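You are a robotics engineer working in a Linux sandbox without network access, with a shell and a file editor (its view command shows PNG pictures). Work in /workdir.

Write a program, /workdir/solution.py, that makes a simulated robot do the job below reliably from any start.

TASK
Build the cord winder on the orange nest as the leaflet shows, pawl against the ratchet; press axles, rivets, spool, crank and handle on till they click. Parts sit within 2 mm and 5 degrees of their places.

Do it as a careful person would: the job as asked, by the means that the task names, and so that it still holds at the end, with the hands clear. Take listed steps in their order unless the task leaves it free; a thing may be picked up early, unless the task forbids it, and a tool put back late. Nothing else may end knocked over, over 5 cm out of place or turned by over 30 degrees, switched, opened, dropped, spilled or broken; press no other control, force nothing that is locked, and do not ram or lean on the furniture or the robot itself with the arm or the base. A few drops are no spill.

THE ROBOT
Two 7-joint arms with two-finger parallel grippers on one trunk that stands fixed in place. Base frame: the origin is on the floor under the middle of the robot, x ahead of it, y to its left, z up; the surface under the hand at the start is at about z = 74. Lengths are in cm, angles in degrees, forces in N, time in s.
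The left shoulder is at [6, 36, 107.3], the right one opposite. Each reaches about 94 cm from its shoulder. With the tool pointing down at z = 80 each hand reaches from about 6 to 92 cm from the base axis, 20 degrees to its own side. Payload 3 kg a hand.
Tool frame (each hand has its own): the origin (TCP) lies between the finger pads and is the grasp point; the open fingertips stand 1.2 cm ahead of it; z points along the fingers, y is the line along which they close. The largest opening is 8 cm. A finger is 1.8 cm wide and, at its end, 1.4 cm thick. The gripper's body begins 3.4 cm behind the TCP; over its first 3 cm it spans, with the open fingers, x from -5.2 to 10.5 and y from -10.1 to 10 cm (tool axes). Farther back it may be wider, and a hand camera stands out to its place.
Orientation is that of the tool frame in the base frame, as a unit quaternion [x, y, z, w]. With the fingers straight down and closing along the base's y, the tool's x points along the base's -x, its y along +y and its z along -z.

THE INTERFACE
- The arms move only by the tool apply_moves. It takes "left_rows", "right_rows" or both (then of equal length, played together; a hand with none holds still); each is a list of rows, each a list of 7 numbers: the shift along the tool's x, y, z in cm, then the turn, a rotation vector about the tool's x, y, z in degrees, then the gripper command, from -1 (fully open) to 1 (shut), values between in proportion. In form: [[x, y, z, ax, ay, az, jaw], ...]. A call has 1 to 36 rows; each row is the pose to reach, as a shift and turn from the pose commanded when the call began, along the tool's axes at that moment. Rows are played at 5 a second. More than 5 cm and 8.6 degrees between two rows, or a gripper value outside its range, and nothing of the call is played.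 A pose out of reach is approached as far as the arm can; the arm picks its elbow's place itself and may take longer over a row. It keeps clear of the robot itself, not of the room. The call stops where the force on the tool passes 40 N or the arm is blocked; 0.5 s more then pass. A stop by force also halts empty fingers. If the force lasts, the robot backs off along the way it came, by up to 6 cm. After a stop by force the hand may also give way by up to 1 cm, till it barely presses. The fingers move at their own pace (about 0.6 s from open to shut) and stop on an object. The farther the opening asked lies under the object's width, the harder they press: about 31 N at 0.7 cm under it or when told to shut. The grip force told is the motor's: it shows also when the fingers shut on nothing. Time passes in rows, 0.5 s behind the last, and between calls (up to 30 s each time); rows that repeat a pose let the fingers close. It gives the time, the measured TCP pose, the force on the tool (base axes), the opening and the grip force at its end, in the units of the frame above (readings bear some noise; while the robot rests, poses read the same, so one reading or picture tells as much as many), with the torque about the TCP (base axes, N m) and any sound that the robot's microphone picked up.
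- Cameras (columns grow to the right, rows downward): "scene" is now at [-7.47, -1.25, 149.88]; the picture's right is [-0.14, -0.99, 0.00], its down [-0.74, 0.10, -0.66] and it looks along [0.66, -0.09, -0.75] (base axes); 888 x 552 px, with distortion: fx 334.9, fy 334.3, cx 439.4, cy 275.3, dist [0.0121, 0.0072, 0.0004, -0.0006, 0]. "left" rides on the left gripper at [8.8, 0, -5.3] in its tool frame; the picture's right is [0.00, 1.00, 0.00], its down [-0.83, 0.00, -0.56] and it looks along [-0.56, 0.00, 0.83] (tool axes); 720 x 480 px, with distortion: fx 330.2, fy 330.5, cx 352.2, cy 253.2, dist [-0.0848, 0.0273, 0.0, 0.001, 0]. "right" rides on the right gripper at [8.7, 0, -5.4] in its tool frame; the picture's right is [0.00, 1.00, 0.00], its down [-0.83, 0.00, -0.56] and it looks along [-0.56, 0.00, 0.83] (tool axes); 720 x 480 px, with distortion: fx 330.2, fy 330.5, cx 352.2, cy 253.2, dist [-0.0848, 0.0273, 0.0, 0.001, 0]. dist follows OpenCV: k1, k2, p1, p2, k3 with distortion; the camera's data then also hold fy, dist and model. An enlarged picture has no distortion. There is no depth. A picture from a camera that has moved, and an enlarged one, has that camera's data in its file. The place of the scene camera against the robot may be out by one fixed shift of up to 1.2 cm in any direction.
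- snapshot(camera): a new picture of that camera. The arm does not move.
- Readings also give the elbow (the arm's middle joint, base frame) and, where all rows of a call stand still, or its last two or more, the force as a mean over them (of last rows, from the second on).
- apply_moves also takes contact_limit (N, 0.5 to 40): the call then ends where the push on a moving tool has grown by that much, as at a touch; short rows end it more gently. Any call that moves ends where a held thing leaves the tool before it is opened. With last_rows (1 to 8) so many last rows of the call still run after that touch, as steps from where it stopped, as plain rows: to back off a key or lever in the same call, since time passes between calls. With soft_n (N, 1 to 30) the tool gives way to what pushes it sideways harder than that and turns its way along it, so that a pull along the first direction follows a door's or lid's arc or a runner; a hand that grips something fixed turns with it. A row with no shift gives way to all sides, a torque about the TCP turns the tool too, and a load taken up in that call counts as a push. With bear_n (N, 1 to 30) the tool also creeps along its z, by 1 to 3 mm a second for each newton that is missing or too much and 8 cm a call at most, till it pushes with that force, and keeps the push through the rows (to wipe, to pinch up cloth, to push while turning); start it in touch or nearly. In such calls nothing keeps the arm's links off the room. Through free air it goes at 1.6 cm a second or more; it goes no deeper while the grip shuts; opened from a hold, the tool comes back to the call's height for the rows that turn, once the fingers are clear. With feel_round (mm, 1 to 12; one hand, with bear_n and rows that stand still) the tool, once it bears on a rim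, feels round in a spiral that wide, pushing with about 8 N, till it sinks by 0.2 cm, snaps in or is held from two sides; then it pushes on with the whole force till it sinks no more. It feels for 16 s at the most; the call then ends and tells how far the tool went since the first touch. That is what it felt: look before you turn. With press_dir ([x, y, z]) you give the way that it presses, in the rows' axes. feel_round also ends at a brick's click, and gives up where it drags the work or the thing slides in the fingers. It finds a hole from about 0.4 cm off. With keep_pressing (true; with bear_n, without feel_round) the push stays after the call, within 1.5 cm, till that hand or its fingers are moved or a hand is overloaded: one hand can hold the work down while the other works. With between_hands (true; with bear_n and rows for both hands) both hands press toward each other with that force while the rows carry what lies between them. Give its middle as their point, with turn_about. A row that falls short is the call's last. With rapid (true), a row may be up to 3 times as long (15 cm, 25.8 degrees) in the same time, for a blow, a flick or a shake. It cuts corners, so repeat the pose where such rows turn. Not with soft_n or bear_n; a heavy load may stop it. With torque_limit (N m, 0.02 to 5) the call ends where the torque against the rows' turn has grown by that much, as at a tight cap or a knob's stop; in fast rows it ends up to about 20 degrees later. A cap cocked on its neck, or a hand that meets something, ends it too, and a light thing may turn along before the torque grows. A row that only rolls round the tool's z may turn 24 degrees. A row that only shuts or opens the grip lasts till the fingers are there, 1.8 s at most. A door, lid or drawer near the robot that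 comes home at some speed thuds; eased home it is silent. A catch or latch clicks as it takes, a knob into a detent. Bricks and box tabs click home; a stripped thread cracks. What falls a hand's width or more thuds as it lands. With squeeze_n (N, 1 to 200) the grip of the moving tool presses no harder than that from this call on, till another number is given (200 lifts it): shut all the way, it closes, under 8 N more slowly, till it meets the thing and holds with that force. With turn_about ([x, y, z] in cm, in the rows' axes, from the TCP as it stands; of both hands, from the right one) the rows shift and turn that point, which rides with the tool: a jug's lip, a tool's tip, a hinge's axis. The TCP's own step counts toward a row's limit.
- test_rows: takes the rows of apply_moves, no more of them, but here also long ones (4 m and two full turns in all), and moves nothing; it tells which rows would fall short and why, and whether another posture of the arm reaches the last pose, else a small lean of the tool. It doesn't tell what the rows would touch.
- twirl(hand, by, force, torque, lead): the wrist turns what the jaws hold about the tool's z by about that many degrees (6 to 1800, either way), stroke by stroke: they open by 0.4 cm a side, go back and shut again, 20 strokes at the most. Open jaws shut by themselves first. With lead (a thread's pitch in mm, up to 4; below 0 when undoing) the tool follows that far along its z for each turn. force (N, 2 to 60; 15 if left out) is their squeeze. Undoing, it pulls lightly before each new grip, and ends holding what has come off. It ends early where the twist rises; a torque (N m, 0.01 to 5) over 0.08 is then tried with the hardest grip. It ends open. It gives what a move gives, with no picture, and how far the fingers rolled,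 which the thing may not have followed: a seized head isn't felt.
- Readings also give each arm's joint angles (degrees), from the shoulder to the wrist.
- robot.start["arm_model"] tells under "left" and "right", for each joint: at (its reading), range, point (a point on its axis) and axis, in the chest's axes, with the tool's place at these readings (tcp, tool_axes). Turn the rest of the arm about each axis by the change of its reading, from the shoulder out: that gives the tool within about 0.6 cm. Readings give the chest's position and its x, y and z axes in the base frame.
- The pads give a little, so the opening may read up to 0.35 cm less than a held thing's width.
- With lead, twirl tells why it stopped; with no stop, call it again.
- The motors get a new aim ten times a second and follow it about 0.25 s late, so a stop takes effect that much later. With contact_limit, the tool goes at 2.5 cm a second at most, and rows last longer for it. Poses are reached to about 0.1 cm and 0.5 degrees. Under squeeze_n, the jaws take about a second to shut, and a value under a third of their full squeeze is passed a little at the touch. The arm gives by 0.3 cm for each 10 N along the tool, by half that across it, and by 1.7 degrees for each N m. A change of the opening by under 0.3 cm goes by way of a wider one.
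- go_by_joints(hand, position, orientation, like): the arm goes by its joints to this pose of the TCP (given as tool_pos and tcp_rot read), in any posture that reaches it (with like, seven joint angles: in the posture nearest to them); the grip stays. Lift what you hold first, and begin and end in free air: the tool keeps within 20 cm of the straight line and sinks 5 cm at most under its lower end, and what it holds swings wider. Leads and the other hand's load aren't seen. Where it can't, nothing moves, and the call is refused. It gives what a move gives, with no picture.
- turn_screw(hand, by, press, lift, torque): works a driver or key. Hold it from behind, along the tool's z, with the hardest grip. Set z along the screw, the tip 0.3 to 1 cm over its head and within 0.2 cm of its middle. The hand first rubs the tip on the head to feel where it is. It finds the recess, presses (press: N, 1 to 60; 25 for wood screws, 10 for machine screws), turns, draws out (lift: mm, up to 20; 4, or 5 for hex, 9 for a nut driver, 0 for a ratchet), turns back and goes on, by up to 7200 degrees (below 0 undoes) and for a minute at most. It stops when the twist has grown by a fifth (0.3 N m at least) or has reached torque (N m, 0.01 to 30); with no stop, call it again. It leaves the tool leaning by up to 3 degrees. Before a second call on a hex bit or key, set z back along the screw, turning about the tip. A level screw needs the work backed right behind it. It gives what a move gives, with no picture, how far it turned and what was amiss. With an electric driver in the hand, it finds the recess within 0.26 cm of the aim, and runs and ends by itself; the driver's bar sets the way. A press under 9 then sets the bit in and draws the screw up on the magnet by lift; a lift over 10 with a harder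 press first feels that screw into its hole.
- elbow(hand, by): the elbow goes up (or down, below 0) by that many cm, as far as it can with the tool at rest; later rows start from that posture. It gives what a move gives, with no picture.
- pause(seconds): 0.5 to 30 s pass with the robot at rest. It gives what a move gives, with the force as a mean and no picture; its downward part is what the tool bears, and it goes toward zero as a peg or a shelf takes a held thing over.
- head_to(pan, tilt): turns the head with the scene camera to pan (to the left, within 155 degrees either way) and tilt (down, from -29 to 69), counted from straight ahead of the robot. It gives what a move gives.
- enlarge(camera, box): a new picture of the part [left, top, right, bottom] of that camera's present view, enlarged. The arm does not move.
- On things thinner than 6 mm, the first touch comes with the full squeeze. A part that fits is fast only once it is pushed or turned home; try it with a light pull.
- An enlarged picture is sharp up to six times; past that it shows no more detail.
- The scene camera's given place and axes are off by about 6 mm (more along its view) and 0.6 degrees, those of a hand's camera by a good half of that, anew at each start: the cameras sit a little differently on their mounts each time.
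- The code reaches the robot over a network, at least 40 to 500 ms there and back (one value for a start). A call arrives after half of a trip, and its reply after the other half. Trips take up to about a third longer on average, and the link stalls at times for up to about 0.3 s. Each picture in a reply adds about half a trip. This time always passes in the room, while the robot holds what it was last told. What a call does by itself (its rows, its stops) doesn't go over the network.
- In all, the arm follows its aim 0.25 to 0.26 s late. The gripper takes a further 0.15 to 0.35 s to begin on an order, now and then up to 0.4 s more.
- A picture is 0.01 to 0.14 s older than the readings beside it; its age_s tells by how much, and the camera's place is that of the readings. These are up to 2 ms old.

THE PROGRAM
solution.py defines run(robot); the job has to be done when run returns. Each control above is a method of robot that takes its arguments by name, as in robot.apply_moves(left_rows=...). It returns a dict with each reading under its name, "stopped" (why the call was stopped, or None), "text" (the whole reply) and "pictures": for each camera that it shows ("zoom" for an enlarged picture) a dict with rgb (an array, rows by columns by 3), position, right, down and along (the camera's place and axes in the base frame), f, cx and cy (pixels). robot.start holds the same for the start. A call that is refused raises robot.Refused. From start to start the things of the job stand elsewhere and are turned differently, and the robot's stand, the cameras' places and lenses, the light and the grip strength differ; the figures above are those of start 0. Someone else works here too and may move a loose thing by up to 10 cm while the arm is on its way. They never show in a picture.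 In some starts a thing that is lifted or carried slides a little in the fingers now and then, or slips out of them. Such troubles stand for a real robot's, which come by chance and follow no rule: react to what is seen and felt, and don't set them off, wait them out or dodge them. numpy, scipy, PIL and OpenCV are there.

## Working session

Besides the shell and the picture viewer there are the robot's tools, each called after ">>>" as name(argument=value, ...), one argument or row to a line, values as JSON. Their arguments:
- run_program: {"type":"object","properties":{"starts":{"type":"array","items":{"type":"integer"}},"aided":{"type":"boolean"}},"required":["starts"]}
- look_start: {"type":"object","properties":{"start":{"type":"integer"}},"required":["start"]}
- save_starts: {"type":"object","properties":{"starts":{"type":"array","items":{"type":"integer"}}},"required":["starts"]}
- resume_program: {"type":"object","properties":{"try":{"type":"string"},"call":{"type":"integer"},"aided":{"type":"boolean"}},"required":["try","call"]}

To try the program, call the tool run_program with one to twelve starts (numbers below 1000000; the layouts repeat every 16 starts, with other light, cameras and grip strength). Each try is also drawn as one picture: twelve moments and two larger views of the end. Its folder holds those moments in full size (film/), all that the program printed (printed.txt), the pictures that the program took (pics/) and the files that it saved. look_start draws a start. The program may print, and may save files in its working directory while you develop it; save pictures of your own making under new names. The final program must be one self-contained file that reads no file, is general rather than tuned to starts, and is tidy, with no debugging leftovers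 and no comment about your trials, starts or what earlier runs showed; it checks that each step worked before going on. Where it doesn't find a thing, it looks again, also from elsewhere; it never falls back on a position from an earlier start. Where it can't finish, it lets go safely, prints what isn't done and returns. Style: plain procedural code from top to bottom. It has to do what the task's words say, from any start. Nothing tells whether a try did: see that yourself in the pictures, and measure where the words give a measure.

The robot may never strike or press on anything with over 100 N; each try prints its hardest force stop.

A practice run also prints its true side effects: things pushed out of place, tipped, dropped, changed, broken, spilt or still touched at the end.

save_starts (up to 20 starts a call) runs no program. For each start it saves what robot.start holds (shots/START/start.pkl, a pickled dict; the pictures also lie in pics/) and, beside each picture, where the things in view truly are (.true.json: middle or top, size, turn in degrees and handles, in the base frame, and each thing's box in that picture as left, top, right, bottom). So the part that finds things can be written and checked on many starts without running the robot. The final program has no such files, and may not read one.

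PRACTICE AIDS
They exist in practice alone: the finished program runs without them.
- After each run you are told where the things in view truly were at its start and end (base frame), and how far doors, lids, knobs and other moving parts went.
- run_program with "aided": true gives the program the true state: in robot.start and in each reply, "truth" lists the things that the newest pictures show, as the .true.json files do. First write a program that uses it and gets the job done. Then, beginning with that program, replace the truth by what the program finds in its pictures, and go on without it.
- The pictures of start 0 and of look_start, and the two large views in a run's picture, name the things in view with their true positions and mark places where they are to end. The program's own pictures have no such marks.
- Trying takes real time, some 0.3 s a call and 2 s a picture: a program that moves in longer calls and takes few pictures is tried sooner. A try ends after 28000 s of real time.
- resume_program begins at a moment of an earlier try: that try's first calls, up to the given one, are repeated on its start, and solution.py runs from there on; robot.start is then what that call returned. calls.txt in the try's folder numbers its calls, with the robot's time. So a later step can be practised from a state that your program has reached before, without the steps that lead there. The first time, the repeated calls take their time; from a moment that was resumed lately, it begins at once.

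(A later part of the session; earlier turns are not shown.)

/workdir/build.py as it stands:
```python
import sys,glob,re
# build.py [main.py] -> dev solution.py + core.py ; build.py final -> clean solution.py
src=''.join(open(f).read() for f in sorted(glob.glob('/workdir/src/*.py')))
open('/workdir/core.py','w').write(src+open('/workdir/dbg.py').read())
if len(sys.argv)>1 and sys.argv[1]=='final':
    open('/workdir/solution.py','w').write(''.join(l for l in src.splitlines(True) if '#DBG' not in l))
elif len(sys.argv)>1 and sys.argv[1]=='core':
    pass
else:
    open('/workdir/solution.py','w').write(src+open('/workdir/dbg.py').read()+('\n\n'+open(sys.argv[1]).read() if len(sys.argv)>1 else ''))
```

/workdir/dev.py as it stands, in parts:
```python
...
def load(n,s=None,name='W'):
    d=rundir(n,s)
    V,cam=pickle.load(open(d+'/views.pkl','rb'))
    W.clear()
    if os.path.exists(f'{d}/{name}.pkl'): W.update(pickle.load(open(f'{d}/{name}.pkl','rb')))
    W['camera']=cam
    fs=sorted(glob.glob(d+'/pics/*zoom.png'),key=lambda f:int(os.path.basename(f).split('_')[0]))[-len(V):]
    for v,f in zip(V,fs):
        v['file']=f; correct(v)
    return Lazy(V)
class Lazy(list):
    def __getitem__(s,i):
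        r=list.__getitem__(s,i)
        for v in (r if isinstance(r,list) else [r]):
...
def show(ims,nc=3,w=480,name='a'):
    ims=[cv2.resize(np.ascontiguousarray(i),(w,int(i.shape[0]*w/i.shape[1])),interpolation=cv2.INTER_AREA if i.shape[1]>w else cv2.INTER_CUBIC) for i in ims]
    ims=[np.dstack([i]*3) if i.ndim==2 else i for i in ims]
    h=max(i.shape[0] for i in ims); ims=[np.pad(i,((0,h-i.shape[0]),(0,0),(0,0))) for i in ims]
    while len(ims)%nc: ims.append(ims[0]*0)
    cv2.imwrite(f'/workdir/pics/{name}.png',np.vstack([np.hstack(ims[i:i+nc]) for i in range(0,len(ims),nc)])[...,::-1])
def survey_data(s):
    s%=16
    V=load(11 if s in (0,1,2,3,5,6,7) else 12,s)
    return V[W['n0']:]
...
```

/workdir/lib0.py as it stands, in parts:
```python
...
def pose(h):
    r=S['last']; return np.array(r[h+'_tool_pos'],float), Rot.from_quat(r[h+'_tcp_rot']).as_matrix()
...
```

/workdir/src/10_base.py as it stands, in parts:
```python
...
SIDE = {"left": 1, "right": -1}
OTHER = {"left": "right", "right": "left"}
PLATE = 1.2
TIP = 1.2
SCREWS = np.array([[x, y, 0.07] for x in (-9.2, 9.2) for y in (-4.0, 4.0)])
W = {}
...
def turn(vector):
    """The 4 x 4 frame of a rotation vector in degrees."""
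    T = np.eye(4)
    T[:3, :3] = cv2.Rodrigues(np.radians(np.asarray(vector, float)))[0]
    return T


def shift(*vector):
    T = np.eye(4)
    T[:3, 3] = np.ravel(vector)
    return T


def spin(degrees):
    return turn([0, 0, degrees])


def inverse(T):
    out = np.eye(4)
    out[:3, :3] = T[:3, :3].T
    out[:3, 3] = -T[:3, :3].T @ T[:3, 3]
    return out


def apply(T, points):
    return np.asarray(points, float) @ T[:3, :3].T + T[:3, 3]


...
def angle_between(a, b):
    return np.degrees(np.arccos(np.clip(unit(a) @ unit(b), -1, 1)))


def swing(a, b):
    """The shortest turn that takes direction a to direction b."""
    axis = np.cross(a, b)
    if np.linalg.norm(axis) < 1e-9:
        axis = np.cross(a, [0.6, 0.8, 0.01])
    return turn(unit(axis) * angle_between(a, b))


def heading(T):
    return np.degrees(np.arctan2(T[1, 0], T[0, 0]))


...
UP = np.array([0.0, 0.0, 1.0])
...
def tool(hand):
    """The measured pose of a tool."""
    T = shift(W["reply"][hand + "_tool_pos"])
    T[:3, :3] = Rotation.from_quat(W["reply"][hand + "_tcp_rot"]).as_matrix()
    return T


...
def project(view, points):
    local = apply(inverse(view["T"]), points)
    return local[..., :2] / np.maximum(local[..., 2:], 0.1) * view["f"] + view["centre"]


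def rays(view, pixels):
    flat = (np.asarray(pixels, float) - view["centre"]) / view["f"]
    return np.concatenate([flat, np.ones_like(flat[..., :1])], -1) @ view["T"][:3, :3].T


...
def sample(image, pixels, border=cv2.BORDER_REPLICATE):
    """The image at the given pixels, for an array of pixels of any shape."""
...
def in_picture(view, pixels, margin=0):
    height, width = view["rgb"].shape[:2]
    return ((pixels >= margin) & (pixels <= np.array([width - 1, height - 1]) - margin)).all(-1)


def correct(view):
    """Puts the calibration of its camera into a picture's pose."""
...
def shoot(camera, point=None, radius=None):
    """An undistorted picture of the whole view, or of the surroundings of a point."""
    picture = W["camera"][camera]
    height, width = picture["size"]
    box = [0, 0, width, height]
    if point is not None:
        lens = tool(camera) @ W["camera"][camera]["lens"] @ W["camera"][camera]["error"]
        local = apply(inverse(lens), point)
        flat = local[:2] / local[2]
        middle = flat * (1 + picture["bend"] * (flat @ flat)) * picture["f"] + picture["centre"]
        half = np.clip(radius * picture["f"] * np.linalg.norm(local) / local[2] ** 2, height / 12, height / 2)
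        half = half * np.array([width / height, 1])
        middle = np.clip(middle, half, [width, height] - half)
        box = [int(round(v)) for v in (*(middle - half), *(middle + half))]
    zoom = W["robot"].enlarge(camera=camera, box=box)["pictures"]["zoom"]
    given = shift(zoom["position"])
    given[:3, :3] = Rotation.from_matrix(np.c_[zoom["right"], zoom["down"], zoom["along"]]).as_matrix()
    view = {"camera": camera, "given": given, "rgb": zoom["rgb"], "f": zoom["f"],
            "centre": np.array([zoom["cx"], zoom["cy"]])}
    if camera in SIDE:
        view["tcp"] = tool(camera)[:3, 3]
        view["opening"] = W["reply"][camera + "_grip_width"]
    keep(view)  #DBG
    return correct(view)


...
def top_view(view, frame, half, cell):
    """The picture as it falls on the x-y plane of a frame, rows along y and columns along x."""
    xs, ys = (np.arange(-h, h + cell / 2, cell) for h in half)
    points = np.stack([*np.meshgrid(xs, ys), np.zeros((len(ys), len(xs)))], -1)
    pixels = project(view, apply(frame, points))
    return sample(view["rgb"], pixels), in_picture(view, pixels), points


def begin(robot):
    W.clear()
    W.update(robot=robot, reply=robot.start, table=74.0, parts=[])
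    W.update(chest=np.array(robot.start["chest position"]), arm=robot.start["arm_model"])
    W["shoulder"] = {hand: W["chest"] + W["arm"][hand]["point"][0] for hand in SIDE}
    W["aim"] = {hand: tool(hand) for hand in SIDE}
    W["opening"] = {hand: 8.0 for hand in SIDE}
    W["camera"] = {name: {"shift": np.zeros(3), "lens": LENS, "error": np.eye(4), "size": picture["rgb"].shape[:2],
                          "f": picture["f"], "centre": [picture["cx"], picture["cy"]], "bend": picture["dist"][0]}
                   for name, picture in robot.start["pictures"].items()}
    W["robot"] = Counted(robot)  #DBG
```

View /workdir/pics/a.png

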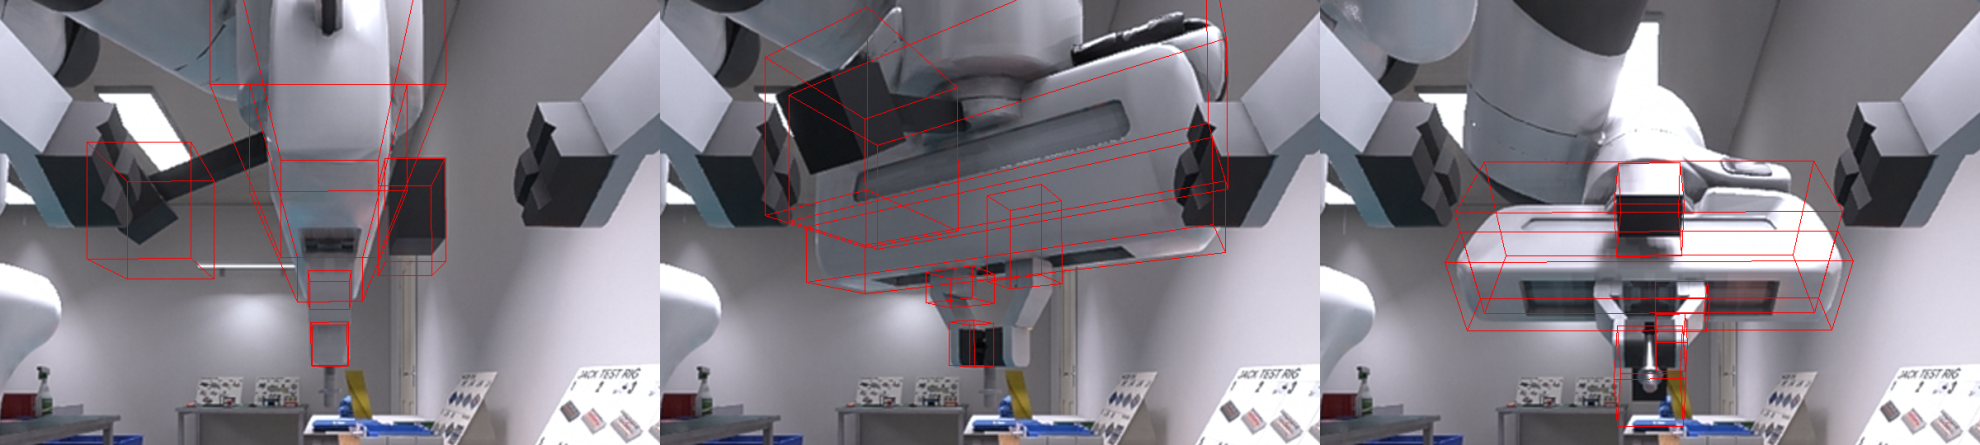

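```bash
cd /workdir
cat > src/15_shapes.py <<'EOF'


# ---------------------------------------------------------------- shapes, as lists of convex pieces

def lathe(*profile, at=(0, 0), sides=32):
    """A convex round piece from (radius, height) pairs."""
    angles = np.arange(sides) * 2 * np.pi / sides
    return np.vstack([np.c_[at[0] + r * np.cos(angles), at[1] + r * np.sin(angles), np.full(sides, z)]
                      for r, z in profile])


def rod(radius, low, high, at=(0, 0), sides=32):
    return lathe((radius, low), (radius, high), at=at, sides=sides)


def prism(corners, low, high):
    return np.array([[x, y, z] for z in (low, high) for x, y in corners], float)


def block(xs, ys, zs):
    return np.array([[x, y, z] for x in xs for y in ys for z in zs], float)


def teeth(count, phase, tooth):
    return [apply(spin(phase + 360 * k / count), tooth) for k in range(count)]


def cog(pitch_radius, low, high):
    flank = [(-0.2, 0.11), (0, 0.1), (0.13, 0.04)]
    return np.vstack([prism([(pitch_radius + r, side * w) for r, w in flank for side in (-1, 1)], low + 0.1, high - 0.1),
                      prism([(pitch_radius - 0.2, 0), (pitch_radius + 0.11, 0)], low, high)])


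def shell(high):
    """The outline of the case and of its cover."""
    return np.vstack([rod(r, 0, high, (side * (8 - r), end * (2.9 - r)), 16)
                      for side, r in ((-1, 1.1), (1, 0.3)) for end in (-1, 1)])


BOSSES = [(-4.4, 0), (-1.23, 0), (1.78, 0), (4.55, -0.85)]
POSTS = [(-6.95, 1.9), (6.95, 1.9), (-6.95, -1.9), (6.95, -1.9)]
HOLES = [(at, 0.75 - 0.4 * (k % 2)) for k, at in enumerate(BOSSES)] + [(at, 0.27) for at in POSTS]
CRANK_PIN = (0, -2.9)
SHAFT = lathe((0.7, 0.6), (0.7, 3.6), (0.62, 3.7))
SHAPE = {
    "case": [shell(0.95), rod(0.17, 0.2, 1.75, (4.65, 1.15), 8)] + [rod(0.5, 0.2, 3.4, at) for at in POSTS],
    "cover": [shell(2.7)],
    "axle": [lathe((0.21, 0), (0.3, 0.12), (0.3, 3.22), (0.18, 3.4), sides=16), rod(0.55, 0.7, 0.85)],
    "rivet": [lathe((0.14, 0), (0.22, 0.1), (0.22, 1.0), sides=16), lathe((0.64, 1.0), (0.64, 1.75), (0.48, 1.9))],
    "blue": [lathe((2.2, 0), (2.3, 0.1), (2.3, 0.5), (2.2, 0.6)), SHAFT],
    "yellow": [rod(1.7, 0, 0.6), rod(1.13, 0.6, 1.28), SHAFT],
    "green": [rod(0.98, 0.03, 0.7), lathe((1.9, 0.7), (2.0, 0.8), (2.0, 1.2), (1.9, 1.3))],
    "pawl": [rod(0.65, 0, 1.3), np.vstack([rod(0.46, 0.03, 0.56), rod(0.22, 0.03, 0.56, (-0.93, 2.07), 12)]),
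             prism([(-1.43, 1.68), (-1.43, 1.73), (-1.1, 2.0), (-1.0, 1.7)], 0.03, 0.56)],
    "spacer": [rod(0.6, 0, 0.8)],
    "crank": [rod(1.08, 0, 1.6), np.vstack([rod(1.08, 1.1, 1.6), rod(0.68, 1.1, 1.6, CRANK_PIN)]),
              lathe((0.28, 1.6), (0.28, 2.62), (0.18, 2.75), at=CRANK_PIN, sides=16)],
    "spool": [rod(2.2, 0, 0.25), rod(2.07, 0.25, 2.25), rod(2.2, 2.25, 2.5)],
    "handle": [lathe((0.9, 0), (0.9, 2.2), (0.68, 2.5))],
}
TOOTHED = {
    "blue": [rod(2.06, 0, 0.6), SHAFT] + teeth(30, 0, cog(2.25, 0, 0.6)),
    "green": [rod(1.76, 0.7, 1.3), SHAPE["green"][0]] + teeth(26, 0, cog(1.95, 0.7, 1.3)),
    "yellow": [rod(1.45, 0, 0.6), *SHAPE["yellow"][1:]]
    + teeth(16, 0, prism([(1.8, -0.06), (1.79, 0.0), (1.34, 0.55), (1.4, -0.05)], 0, 0.6)),
}
PITCH = {"blue": 360 / 30, "green": 360 / 26, "yellow": 360 / 16}
COUNT = {"case": 1, "spool": 1, "blue": 1, "green": 1, "yellow": 1, "handle": 1, "spacer": 2, "cover": 1,
         "crank": 1, "pawl": 1, "rivet": 4, "axle": 4}
COLOUR = {"blue": "blue", "green": "green", "yellow": "yellow", "spacer": "yellow", "handle": "red", "spool": "spool",
          "case": "plain", "axle": "plain", "rivet": "plain", "pawl": "plain", "crank": "plain", "cover": "clear"}
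MIDDLE = {kind: np.array(point, float) for kind, point in {
    "case": (0, 0, 0.7), "cover": (0, 0, 1.35), "axle": (0, 0, 1.55), "rivet": (0, 0, 1.3), "blue": (0, 0, 0.9),
    "yellow": (0, 0, 1.15), "green": (0, 0, 0.85), "pawl": (-0.22, 0.45, 0.5), "spacer": (0, 0, 0.4),
    "crank": (0, -0.7, 1.05), "spool": (0, 0, 1.25), "handle": (0, 0, 1.2)}.items()}
SIZE = {kind: np.linalg.norm(np.vstack(SHAPE[kind]) - MIDDLE[kind], axis=1).max() for kind in SHAPE}
ROUND = set(SHAPE) - {"case", "cover", "pawl", "crank"}

# The bench's fixture, in the frame of the nest.
NEST = block((-10, 10), (-4.8, 4.8), (-PLATE, 0))
TRAYS = [block(xs, (-6, 11), (-PLATE, 0)) for xs in ((-31.5, -13.5), (13.5, 31.5))]
OTHER_KIT = [block((-70, -36), (-7, 13), (-PLATE, 0)), block((-70, -37.6), (-5, 12), (0, 2.6))]
PINS = [lathe((0.4, 0), (0.4, 0.35), (0.1, 0.85), at=at, sides=12)
        for at in ((-8, 3), (-8, -3), (6, 3.35), (6, -3.35), (8.45, 0))] \
    + [rod(0.26, 0, 0.42, (-28.8 + 4.2 * k, 2.5), 12) for k in range(4)] \
    + [rod(0.26, 0, 0.8, at, 12) for at in ((16.8, 6.6), (18.1, -2), (26.6, -2))] \
    + [rod(0.62, 0, 0.7, at, 12) for at in ((22.5, 7.05), (28.2, 7.8))]
MARKS = [rod(0.33, 0, 0.08, at[:2], 12) for at in SCREWS] \
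    + [rod(0.33, 0, 0.08, (side * x, y), 12) for side in (-1, 1) for x in (14.3, 30.7) for y in (-5.2, 10.2)] \
    + [rod(0.36, 0, 0, (-28.8 + 4.2 * k, y), 12) for k in range(4) for y in (-3, 8)]
LEAFLET_LEAN = 27


def gripper_boxes(opening):
    """Boxes round the fingers and the body of a gripper, as (low corner, high corner) in the tool's frame."""
    half = opening / 2
    finger = [(0.55, 0, 1.45, 0.85, TIP), (0.9, 0, 1.45, -0.9, 0.95), (1.05, 0.3, 2.1, -1.7, -0.9),
              (1.05, 0.6, 2.7, -3.4, -1.7)]
    boxes = [((-x, min(side * (half + near), side * (half + far)), low),
              (x, max(side * (half + near), side * (half + far)), high))
             for side in (-1, 1) for x, near, far, low, high in finger]
    return np.array(boxes + [((-2.2, -10.1, -6.4), (2.2, 10.1, -3.4)), ((-3.3, -10.4, -13), (3.3, 10.4, -6.4)),
                             ((-5.2, -1.7, -8), (0, 1.7, -3.4)), ((5.5, -2.2, -9), (10.5, 2.2, -3.4)),
                             ((0, -1.2, -11), (7, 1.2, -6)), ((-5.5, -8, -26), (5.5, 8, -13))])


def gripper_pieces(opening):
    return [block(*box.T) for box in gripper_boxes(opening)]


def middle_of(part):
    return apply(part["pose"], MIDDLE[part["kind"]])


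def tilt_of(pose):
    return angle_between(pose[:3, 2], UP)
EOF
cat > src/30_see.py <<'EOF'


# ---------------------------------------------------------------- telling parts from the bench

UNKNOWN, TABLE, TRAY, TRAY_SIDE, ORANGE = range(5)


def ramp(value, middle, width):
    return np.clip((value - middle) / width, -1, 1)


def paint(image, view, pieces, frame, value, grow=0):
    """Fills the outlines of convex pieces in an image."""
    into_camera = inverse(view["T"]) @ frame
    for piece in pieces:
        local = apply(into_camera, piece)
        if local[:, 2].max() > 0.5:
            pixels = local[:, :2] / np.maximum(local[:, 2:], 0.5) * view["f"] + view["centre"]
            hull = cv2.convexHull(np.round(np.clip(pixels, -3e4, 3e4) * 16).astype(np.int32))
            cv2.fillConvexPoly(image, hull, value, shift=4)
            if grow:
                cv2.polylines(image, [hull], True, value, 2 * grow + 1, shift=4)
    return image


def patch(view, point, radius, size):
    """A picture turned toward a point and cut down to its surroundings."""
    T = view["T"].copy()
    T[:3, :3] = swing(T[:3, 2], point - T[:3, 3])[:3, :3] @ T[:3, :3]
    cell = 2 * radius / size
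    out = dict(view, T=T, f=np.linalg.norm(point - T[:3, 3]) / cell, centre=np.full(2, (size - 1) / 2), cell=cell)
    pixels = project(view, T[:3, 3] + rays(out, np.stack(np.meshgrid(np.arange(size), np.arange(size)), -1)))
    out["grain"] = max(1.0, out["f"] / view["f"])
    rgb = view["rgb"] if out["f"] > 0.6 * view["f"] else cv2.GaussianBlur(view["rgb"], (0, 0), 0.4 * view["f"] / out["f"])
    out["rgb"], out["seen"] = sample(rgb, pixels), in_picture(view, pixels)
    return out


def backdrop(view, but=None):
    """What each pixel would show without the loose parts, and which pixels are hidden by known things."""
    nest, shape = W["nest"], view["rgb"].shape[:2]
    grow = int(round(view.get("grain", 1) + 0.03 / view.get("cell", 0.1)))
    labels = np.zeros(shape, np.uint8)
    front = max(-36, 27.5 - nest[0, 3])
    paint(labels, view, [block((x, x + 10.6), (y, y + (34 - front) / 6), [-PLATE])
                         for x in np.arange(-53, 50, 10.5) for y in np.linspace(front, 34, 7)[:-1]], nest, TABLE)
    paint(labels, view, W.get("leaflet", []) + [block((-70, -44), (22, 40), (-PLATE, 0))], nest, UNKNOWN, grow)
    plates = [(NEST, ORANGE, ORANGE)] + [(tray, TRAY_SIDE, TRAY) for tray in TRAYS]
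    for plate, side, top in sorted(plates, key=lambda p: -np.linalg.norm(apply(nest, p[0].mean(0)) - view["T"][:3, 3])):
        paint(labels, view, [plate], nest, TRAY_SIDE if top == TRAY else UNKNOWN, grow)
        inset = plate - np.sign(plate - plate.mean(0)) * np.array([1, 1, 0]) * (0.12 + grow * view.get("cell", 0.1))
        paint(labels, view, [inset[inset[:, 2] == 0] if top == TRAY else inset], nest, top)
    paint(labels, view, PINS + MARKS, nest, UNKNOWN, grow)
    hidden = np.uint8(~view["seen"]) if "seen" in view else np.zeros(shape, np.uint8)
    paint(hidden, view, OTHER_KIT + W.get("leaflet", []), nest, 1, grow)
    for frame, opening in view["hands"]:
        paint(hidden, view, gripper_pieces(opening)[:8 if frame is view["hands"][0][0] else None], frame, 1, grow)
    for part in W["parts"]:
        if part is not but and part["pose"] is not None:
            paint(labels, view, TOOTHED.get(part["kind"], SHAPE[part["kind"]]), part["pose"], UNKNOWN, grow + 1)
    return labels, hidden > 0


def local_mean(values, weights, view, radius):
    """The weighted mean of the values within about that many cm of each pixel."""
    step = max(1, int(radius / view.get("cell", 0.1) / 4))
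    small = [cv2.resize(np.float32(a), None, fx=1 / step, fy=1 / step, interpolation=cv2.INTER_AREA)
             for a in (values * weights, weights)]
    top, bottom = (cv2.GaussianBlur(a, (0, 0), 4) + 0.01 * a.mean() for a in small)
    return cv2.resize(top / (bottom + 1e-9), values.shape[::-1])


def likeness(view, but=None):
    """For each colour of part, how much each pixel speaks for it (1) or against it (-1)."""
    labels, hidden = backdrop(view, but)
    red, green, blue = cv2.split(cv2.GaussianBlur(view["rgb"], (0, 0), 0.6) * np.float32(W["camera"][view["camera"]]["white"]))
    bright = np.maximum(np.maximum(red, green), blue)
    norm = bright + 10
    teal, warm, lemon = ((green + blue) / 2 - red) / norm, (red - green) / norm, (green - blue) / norm
    maps = {"blue": np.minimum(ramp(-lemon, 0.27, 0.06), ramp(bright, 35, 15)),
            "green": np.minimum(ramp(lemon, 0.12, 0.06), ramp(-warm, 0.14, 0.06)),
            "yellow": np.minimum(ramp(lemon - 0.45 * np.maximum(warm, 0), 0.16, 0.08), ramp(warm, -0.1, 0.05)),
            "red": np.minimum(ramp(warm, 0.27, 0.1), ramp(0.2 * warm - lemon, 0.0, 0.04))}
    coloured = np.max(list(maps.values()), 0)
    bare = (labels == TABLE) & ~hidden & (coloured < 0) & (teal > 0.06)
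    usual = local_mean(teal, bare, view, 2.5)
    usual = local_mean(teal, bare & (teal > 0.8 * usual), view, 2.0) + 1e-3
    grey = (labels == TRAY) & ~hidden & (coloured < 0)
    shade = local_mean(bright, grey, view, 2.5)
    shade = bright / (local_mean(bright, grey & (abs(bright - shade) < 0.25 * shade), view, 2.0) + 1)
    plain = np.select([labels == TABLE, labels == TRAY, labels == ORANGE],
                      [ramp(-teal / usual, -0.55, 0.25), np.maximum(ramp(-shade, -0.6, 0.15), ramp(shade, 1.3, 0.1)),
                       ramp(-warm, -0.16, 0.08)], np.minimum(ramp(-np.maximum(teal, warm), -0.2, 0.1), 0))
    maps["plain"] = np.where(coloured > 0, 0, plain)
    maps["spool"] = np.maximum(maps["red"], maps["plain"])
    wide = local_mean(teal, bare & (teal > 0.95 * local_mean(teal, bare, view, 6)), view, 5) + 1e-3
    maps["clear"] = np.where((labels == TABLE) & (coloured < 0), ramp(-teal / wide, -0.78, 0.15), 0)
    return {name: np.float32(np.where(hidden, 0, value)) for name, value in maps.items()}


def set_white(views):
    """Takes the trays as grey for each hand's camera."""
    for hand in SIDE:
        greys = np.vstack([view["rgb"][(backdrop(view)[0] == TRAY) & (view["rgb"].max(-1) < 250)][::20]
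                           for view in views if view["camera"] == hand])
        grey = np.median(greys / (greys.mean(1, keepdims=True) + 1), 0)
        W["camera"][hand]["white"] = grey.mean() / grey


def find_leaflet(views):
    """The leaflet as a sloping board, in the frame of the nest."""
    frame, votes, counts = W["nest"] @ shift(0, 25, -PLATE), 0, 0
    for view in views:
        rgb, seen, points = top_view(view, frame, (36, 8), 0.2)
        red, green, blue = cv2.split(rgb * np.float32(W["camera"][view["camera"]]["white"]))
        seen &= project(view, apply(frame, points))[..., 1] < 330
        votes, counts = votes + seen * ((green + blue) / 2 - red < 0.1 * (blue + 10)), counts + seen
    evidence = np.where(counts > 0, np.where(votes > 0.9 * counts, 1.0, -1.0), 0)
    x, y = points[0, :, 0], points[:, 0, 1]
    best = (-1e9,)
    for slope in np.arange(-0.2, 0.201, 0.01):
        for foot in np.arange(-5, 4, 0.1):
            behind = y[:, None] - foot - slope * x
            columns = (evidence * ((behind > 0) & (behind < 2))).sum(0) - (evidence * ((behind < 0) & (behind > -1))).sum(0)
            sums = np.convolve(columns, np.ones(210), "valid")
            best = max(best, (sums.max(), slope, foot, x[sums.argmax()] + 21))
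    _, slope, foot, middle = best
    board = shift(middle, 25 + foot + slope * middle, -PLATE) @ spin(np.degrees(np.arctan(slope)))
    W["board"] = W["nest"] @ board @ turn([-LEAFLET_LEAN, 0, 0])
    W["leaflet"] = [apply(board @ turn([-LEAFLET_LEAN, 0, 0]), block((x, x + 11), (-0.2, 1), (0, 9))) for x in (-22, -11, 0, 11)] \
        + [apply(board, block((x, x + 11), (0, 12), [0])) for x in (-22, -11, 0, 11)]
EOF
python3 - <<'EOF'
s=open('/workdir/src/10_base.py').read()
s=s.replace('''        view["opening"] = W["reply"][camera + "_grip_width"]
''','''        view["hands"] = [(tool(hand), W["reply"][hand + "_grip_width"]) for hand in (camera, OTHER[camera])]
''').replace('''"bend": picture["dist"][0]}''','''"bend": picture["dist"][0],
                          "white": np.ones(3)}''')
open('/workdir/src/10_base.py','w').write(s)
s=open('/workdir/dev.py').read()
s=s.replace("        v['file']=f; correct(v)\n","        v['file']=f; correct(v)\n        if 'hands' not in v and 'opening' in v: v['hands']=[(v['tool'],v['opening'])]\n    for c in cam.values(): c.setdefault('white',np.ones(3))\n    W.setdefault('parts',[])\n")
open('/workdir/dev.py','w').write(s)
EOF
python3 build.py core; cat > t.py <<'EOF'
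from dev import *
ims=[]
def vis(m):
    out=np.zeros(m['plain'].shape+(3,),np.float32)+(m['plain'][...,None]+1)*110
    for k,c in (('blue',(0,0,255)),('green',(0,255,0)),('yellow',(255,255,0)),('red',(255,0,0))):
        out[m[k]>0]=c
    return out.astype(np.uint8)
for s,idx in ((9,(2,10)),(10,(2,13)),(13,(10,6))):
    V=survey_data(s); t=time.time(); set_white(V); find_leaflet(V); print(W['camera']['left']['white'],W['camera']['right']['white'],(inverse(W['nest'])@W['board'])[:3,3],heading(W['board']),time.time()-t)
    for i in idx:
        t=time.time();m=likeness(V[i]);print(time.time()-t,end=' ')
        ims+=[V[i]['rgb'][:380],vis(m)[:380],np.uint8((m['clear'][:380]+1)*127)]
show(ims,3,620)
EOF
python3 t.py
```

```text
[1.004 1.042 0.958] [1.047 1.038 0.925] [ 5.   23.15 -1.2 ] -91.84635701493472 0.9249212741851807
0.09619879722595215 0.0461115837097168 [1.043 1.03  0.934] [1.003 1.032 0.967] [-4.   22.56 -1.2 ] -89.42434855000346 0.984180212020874
0.04112696647644043 0.03903460502624512 [0.962 1.054 0.989] [1.005 1.042 0.957] [-11.    24.22  -1.2 ] -91.25287253089836 0.9930152893066406
0.06023216247558594 0.04079413414001465 
```

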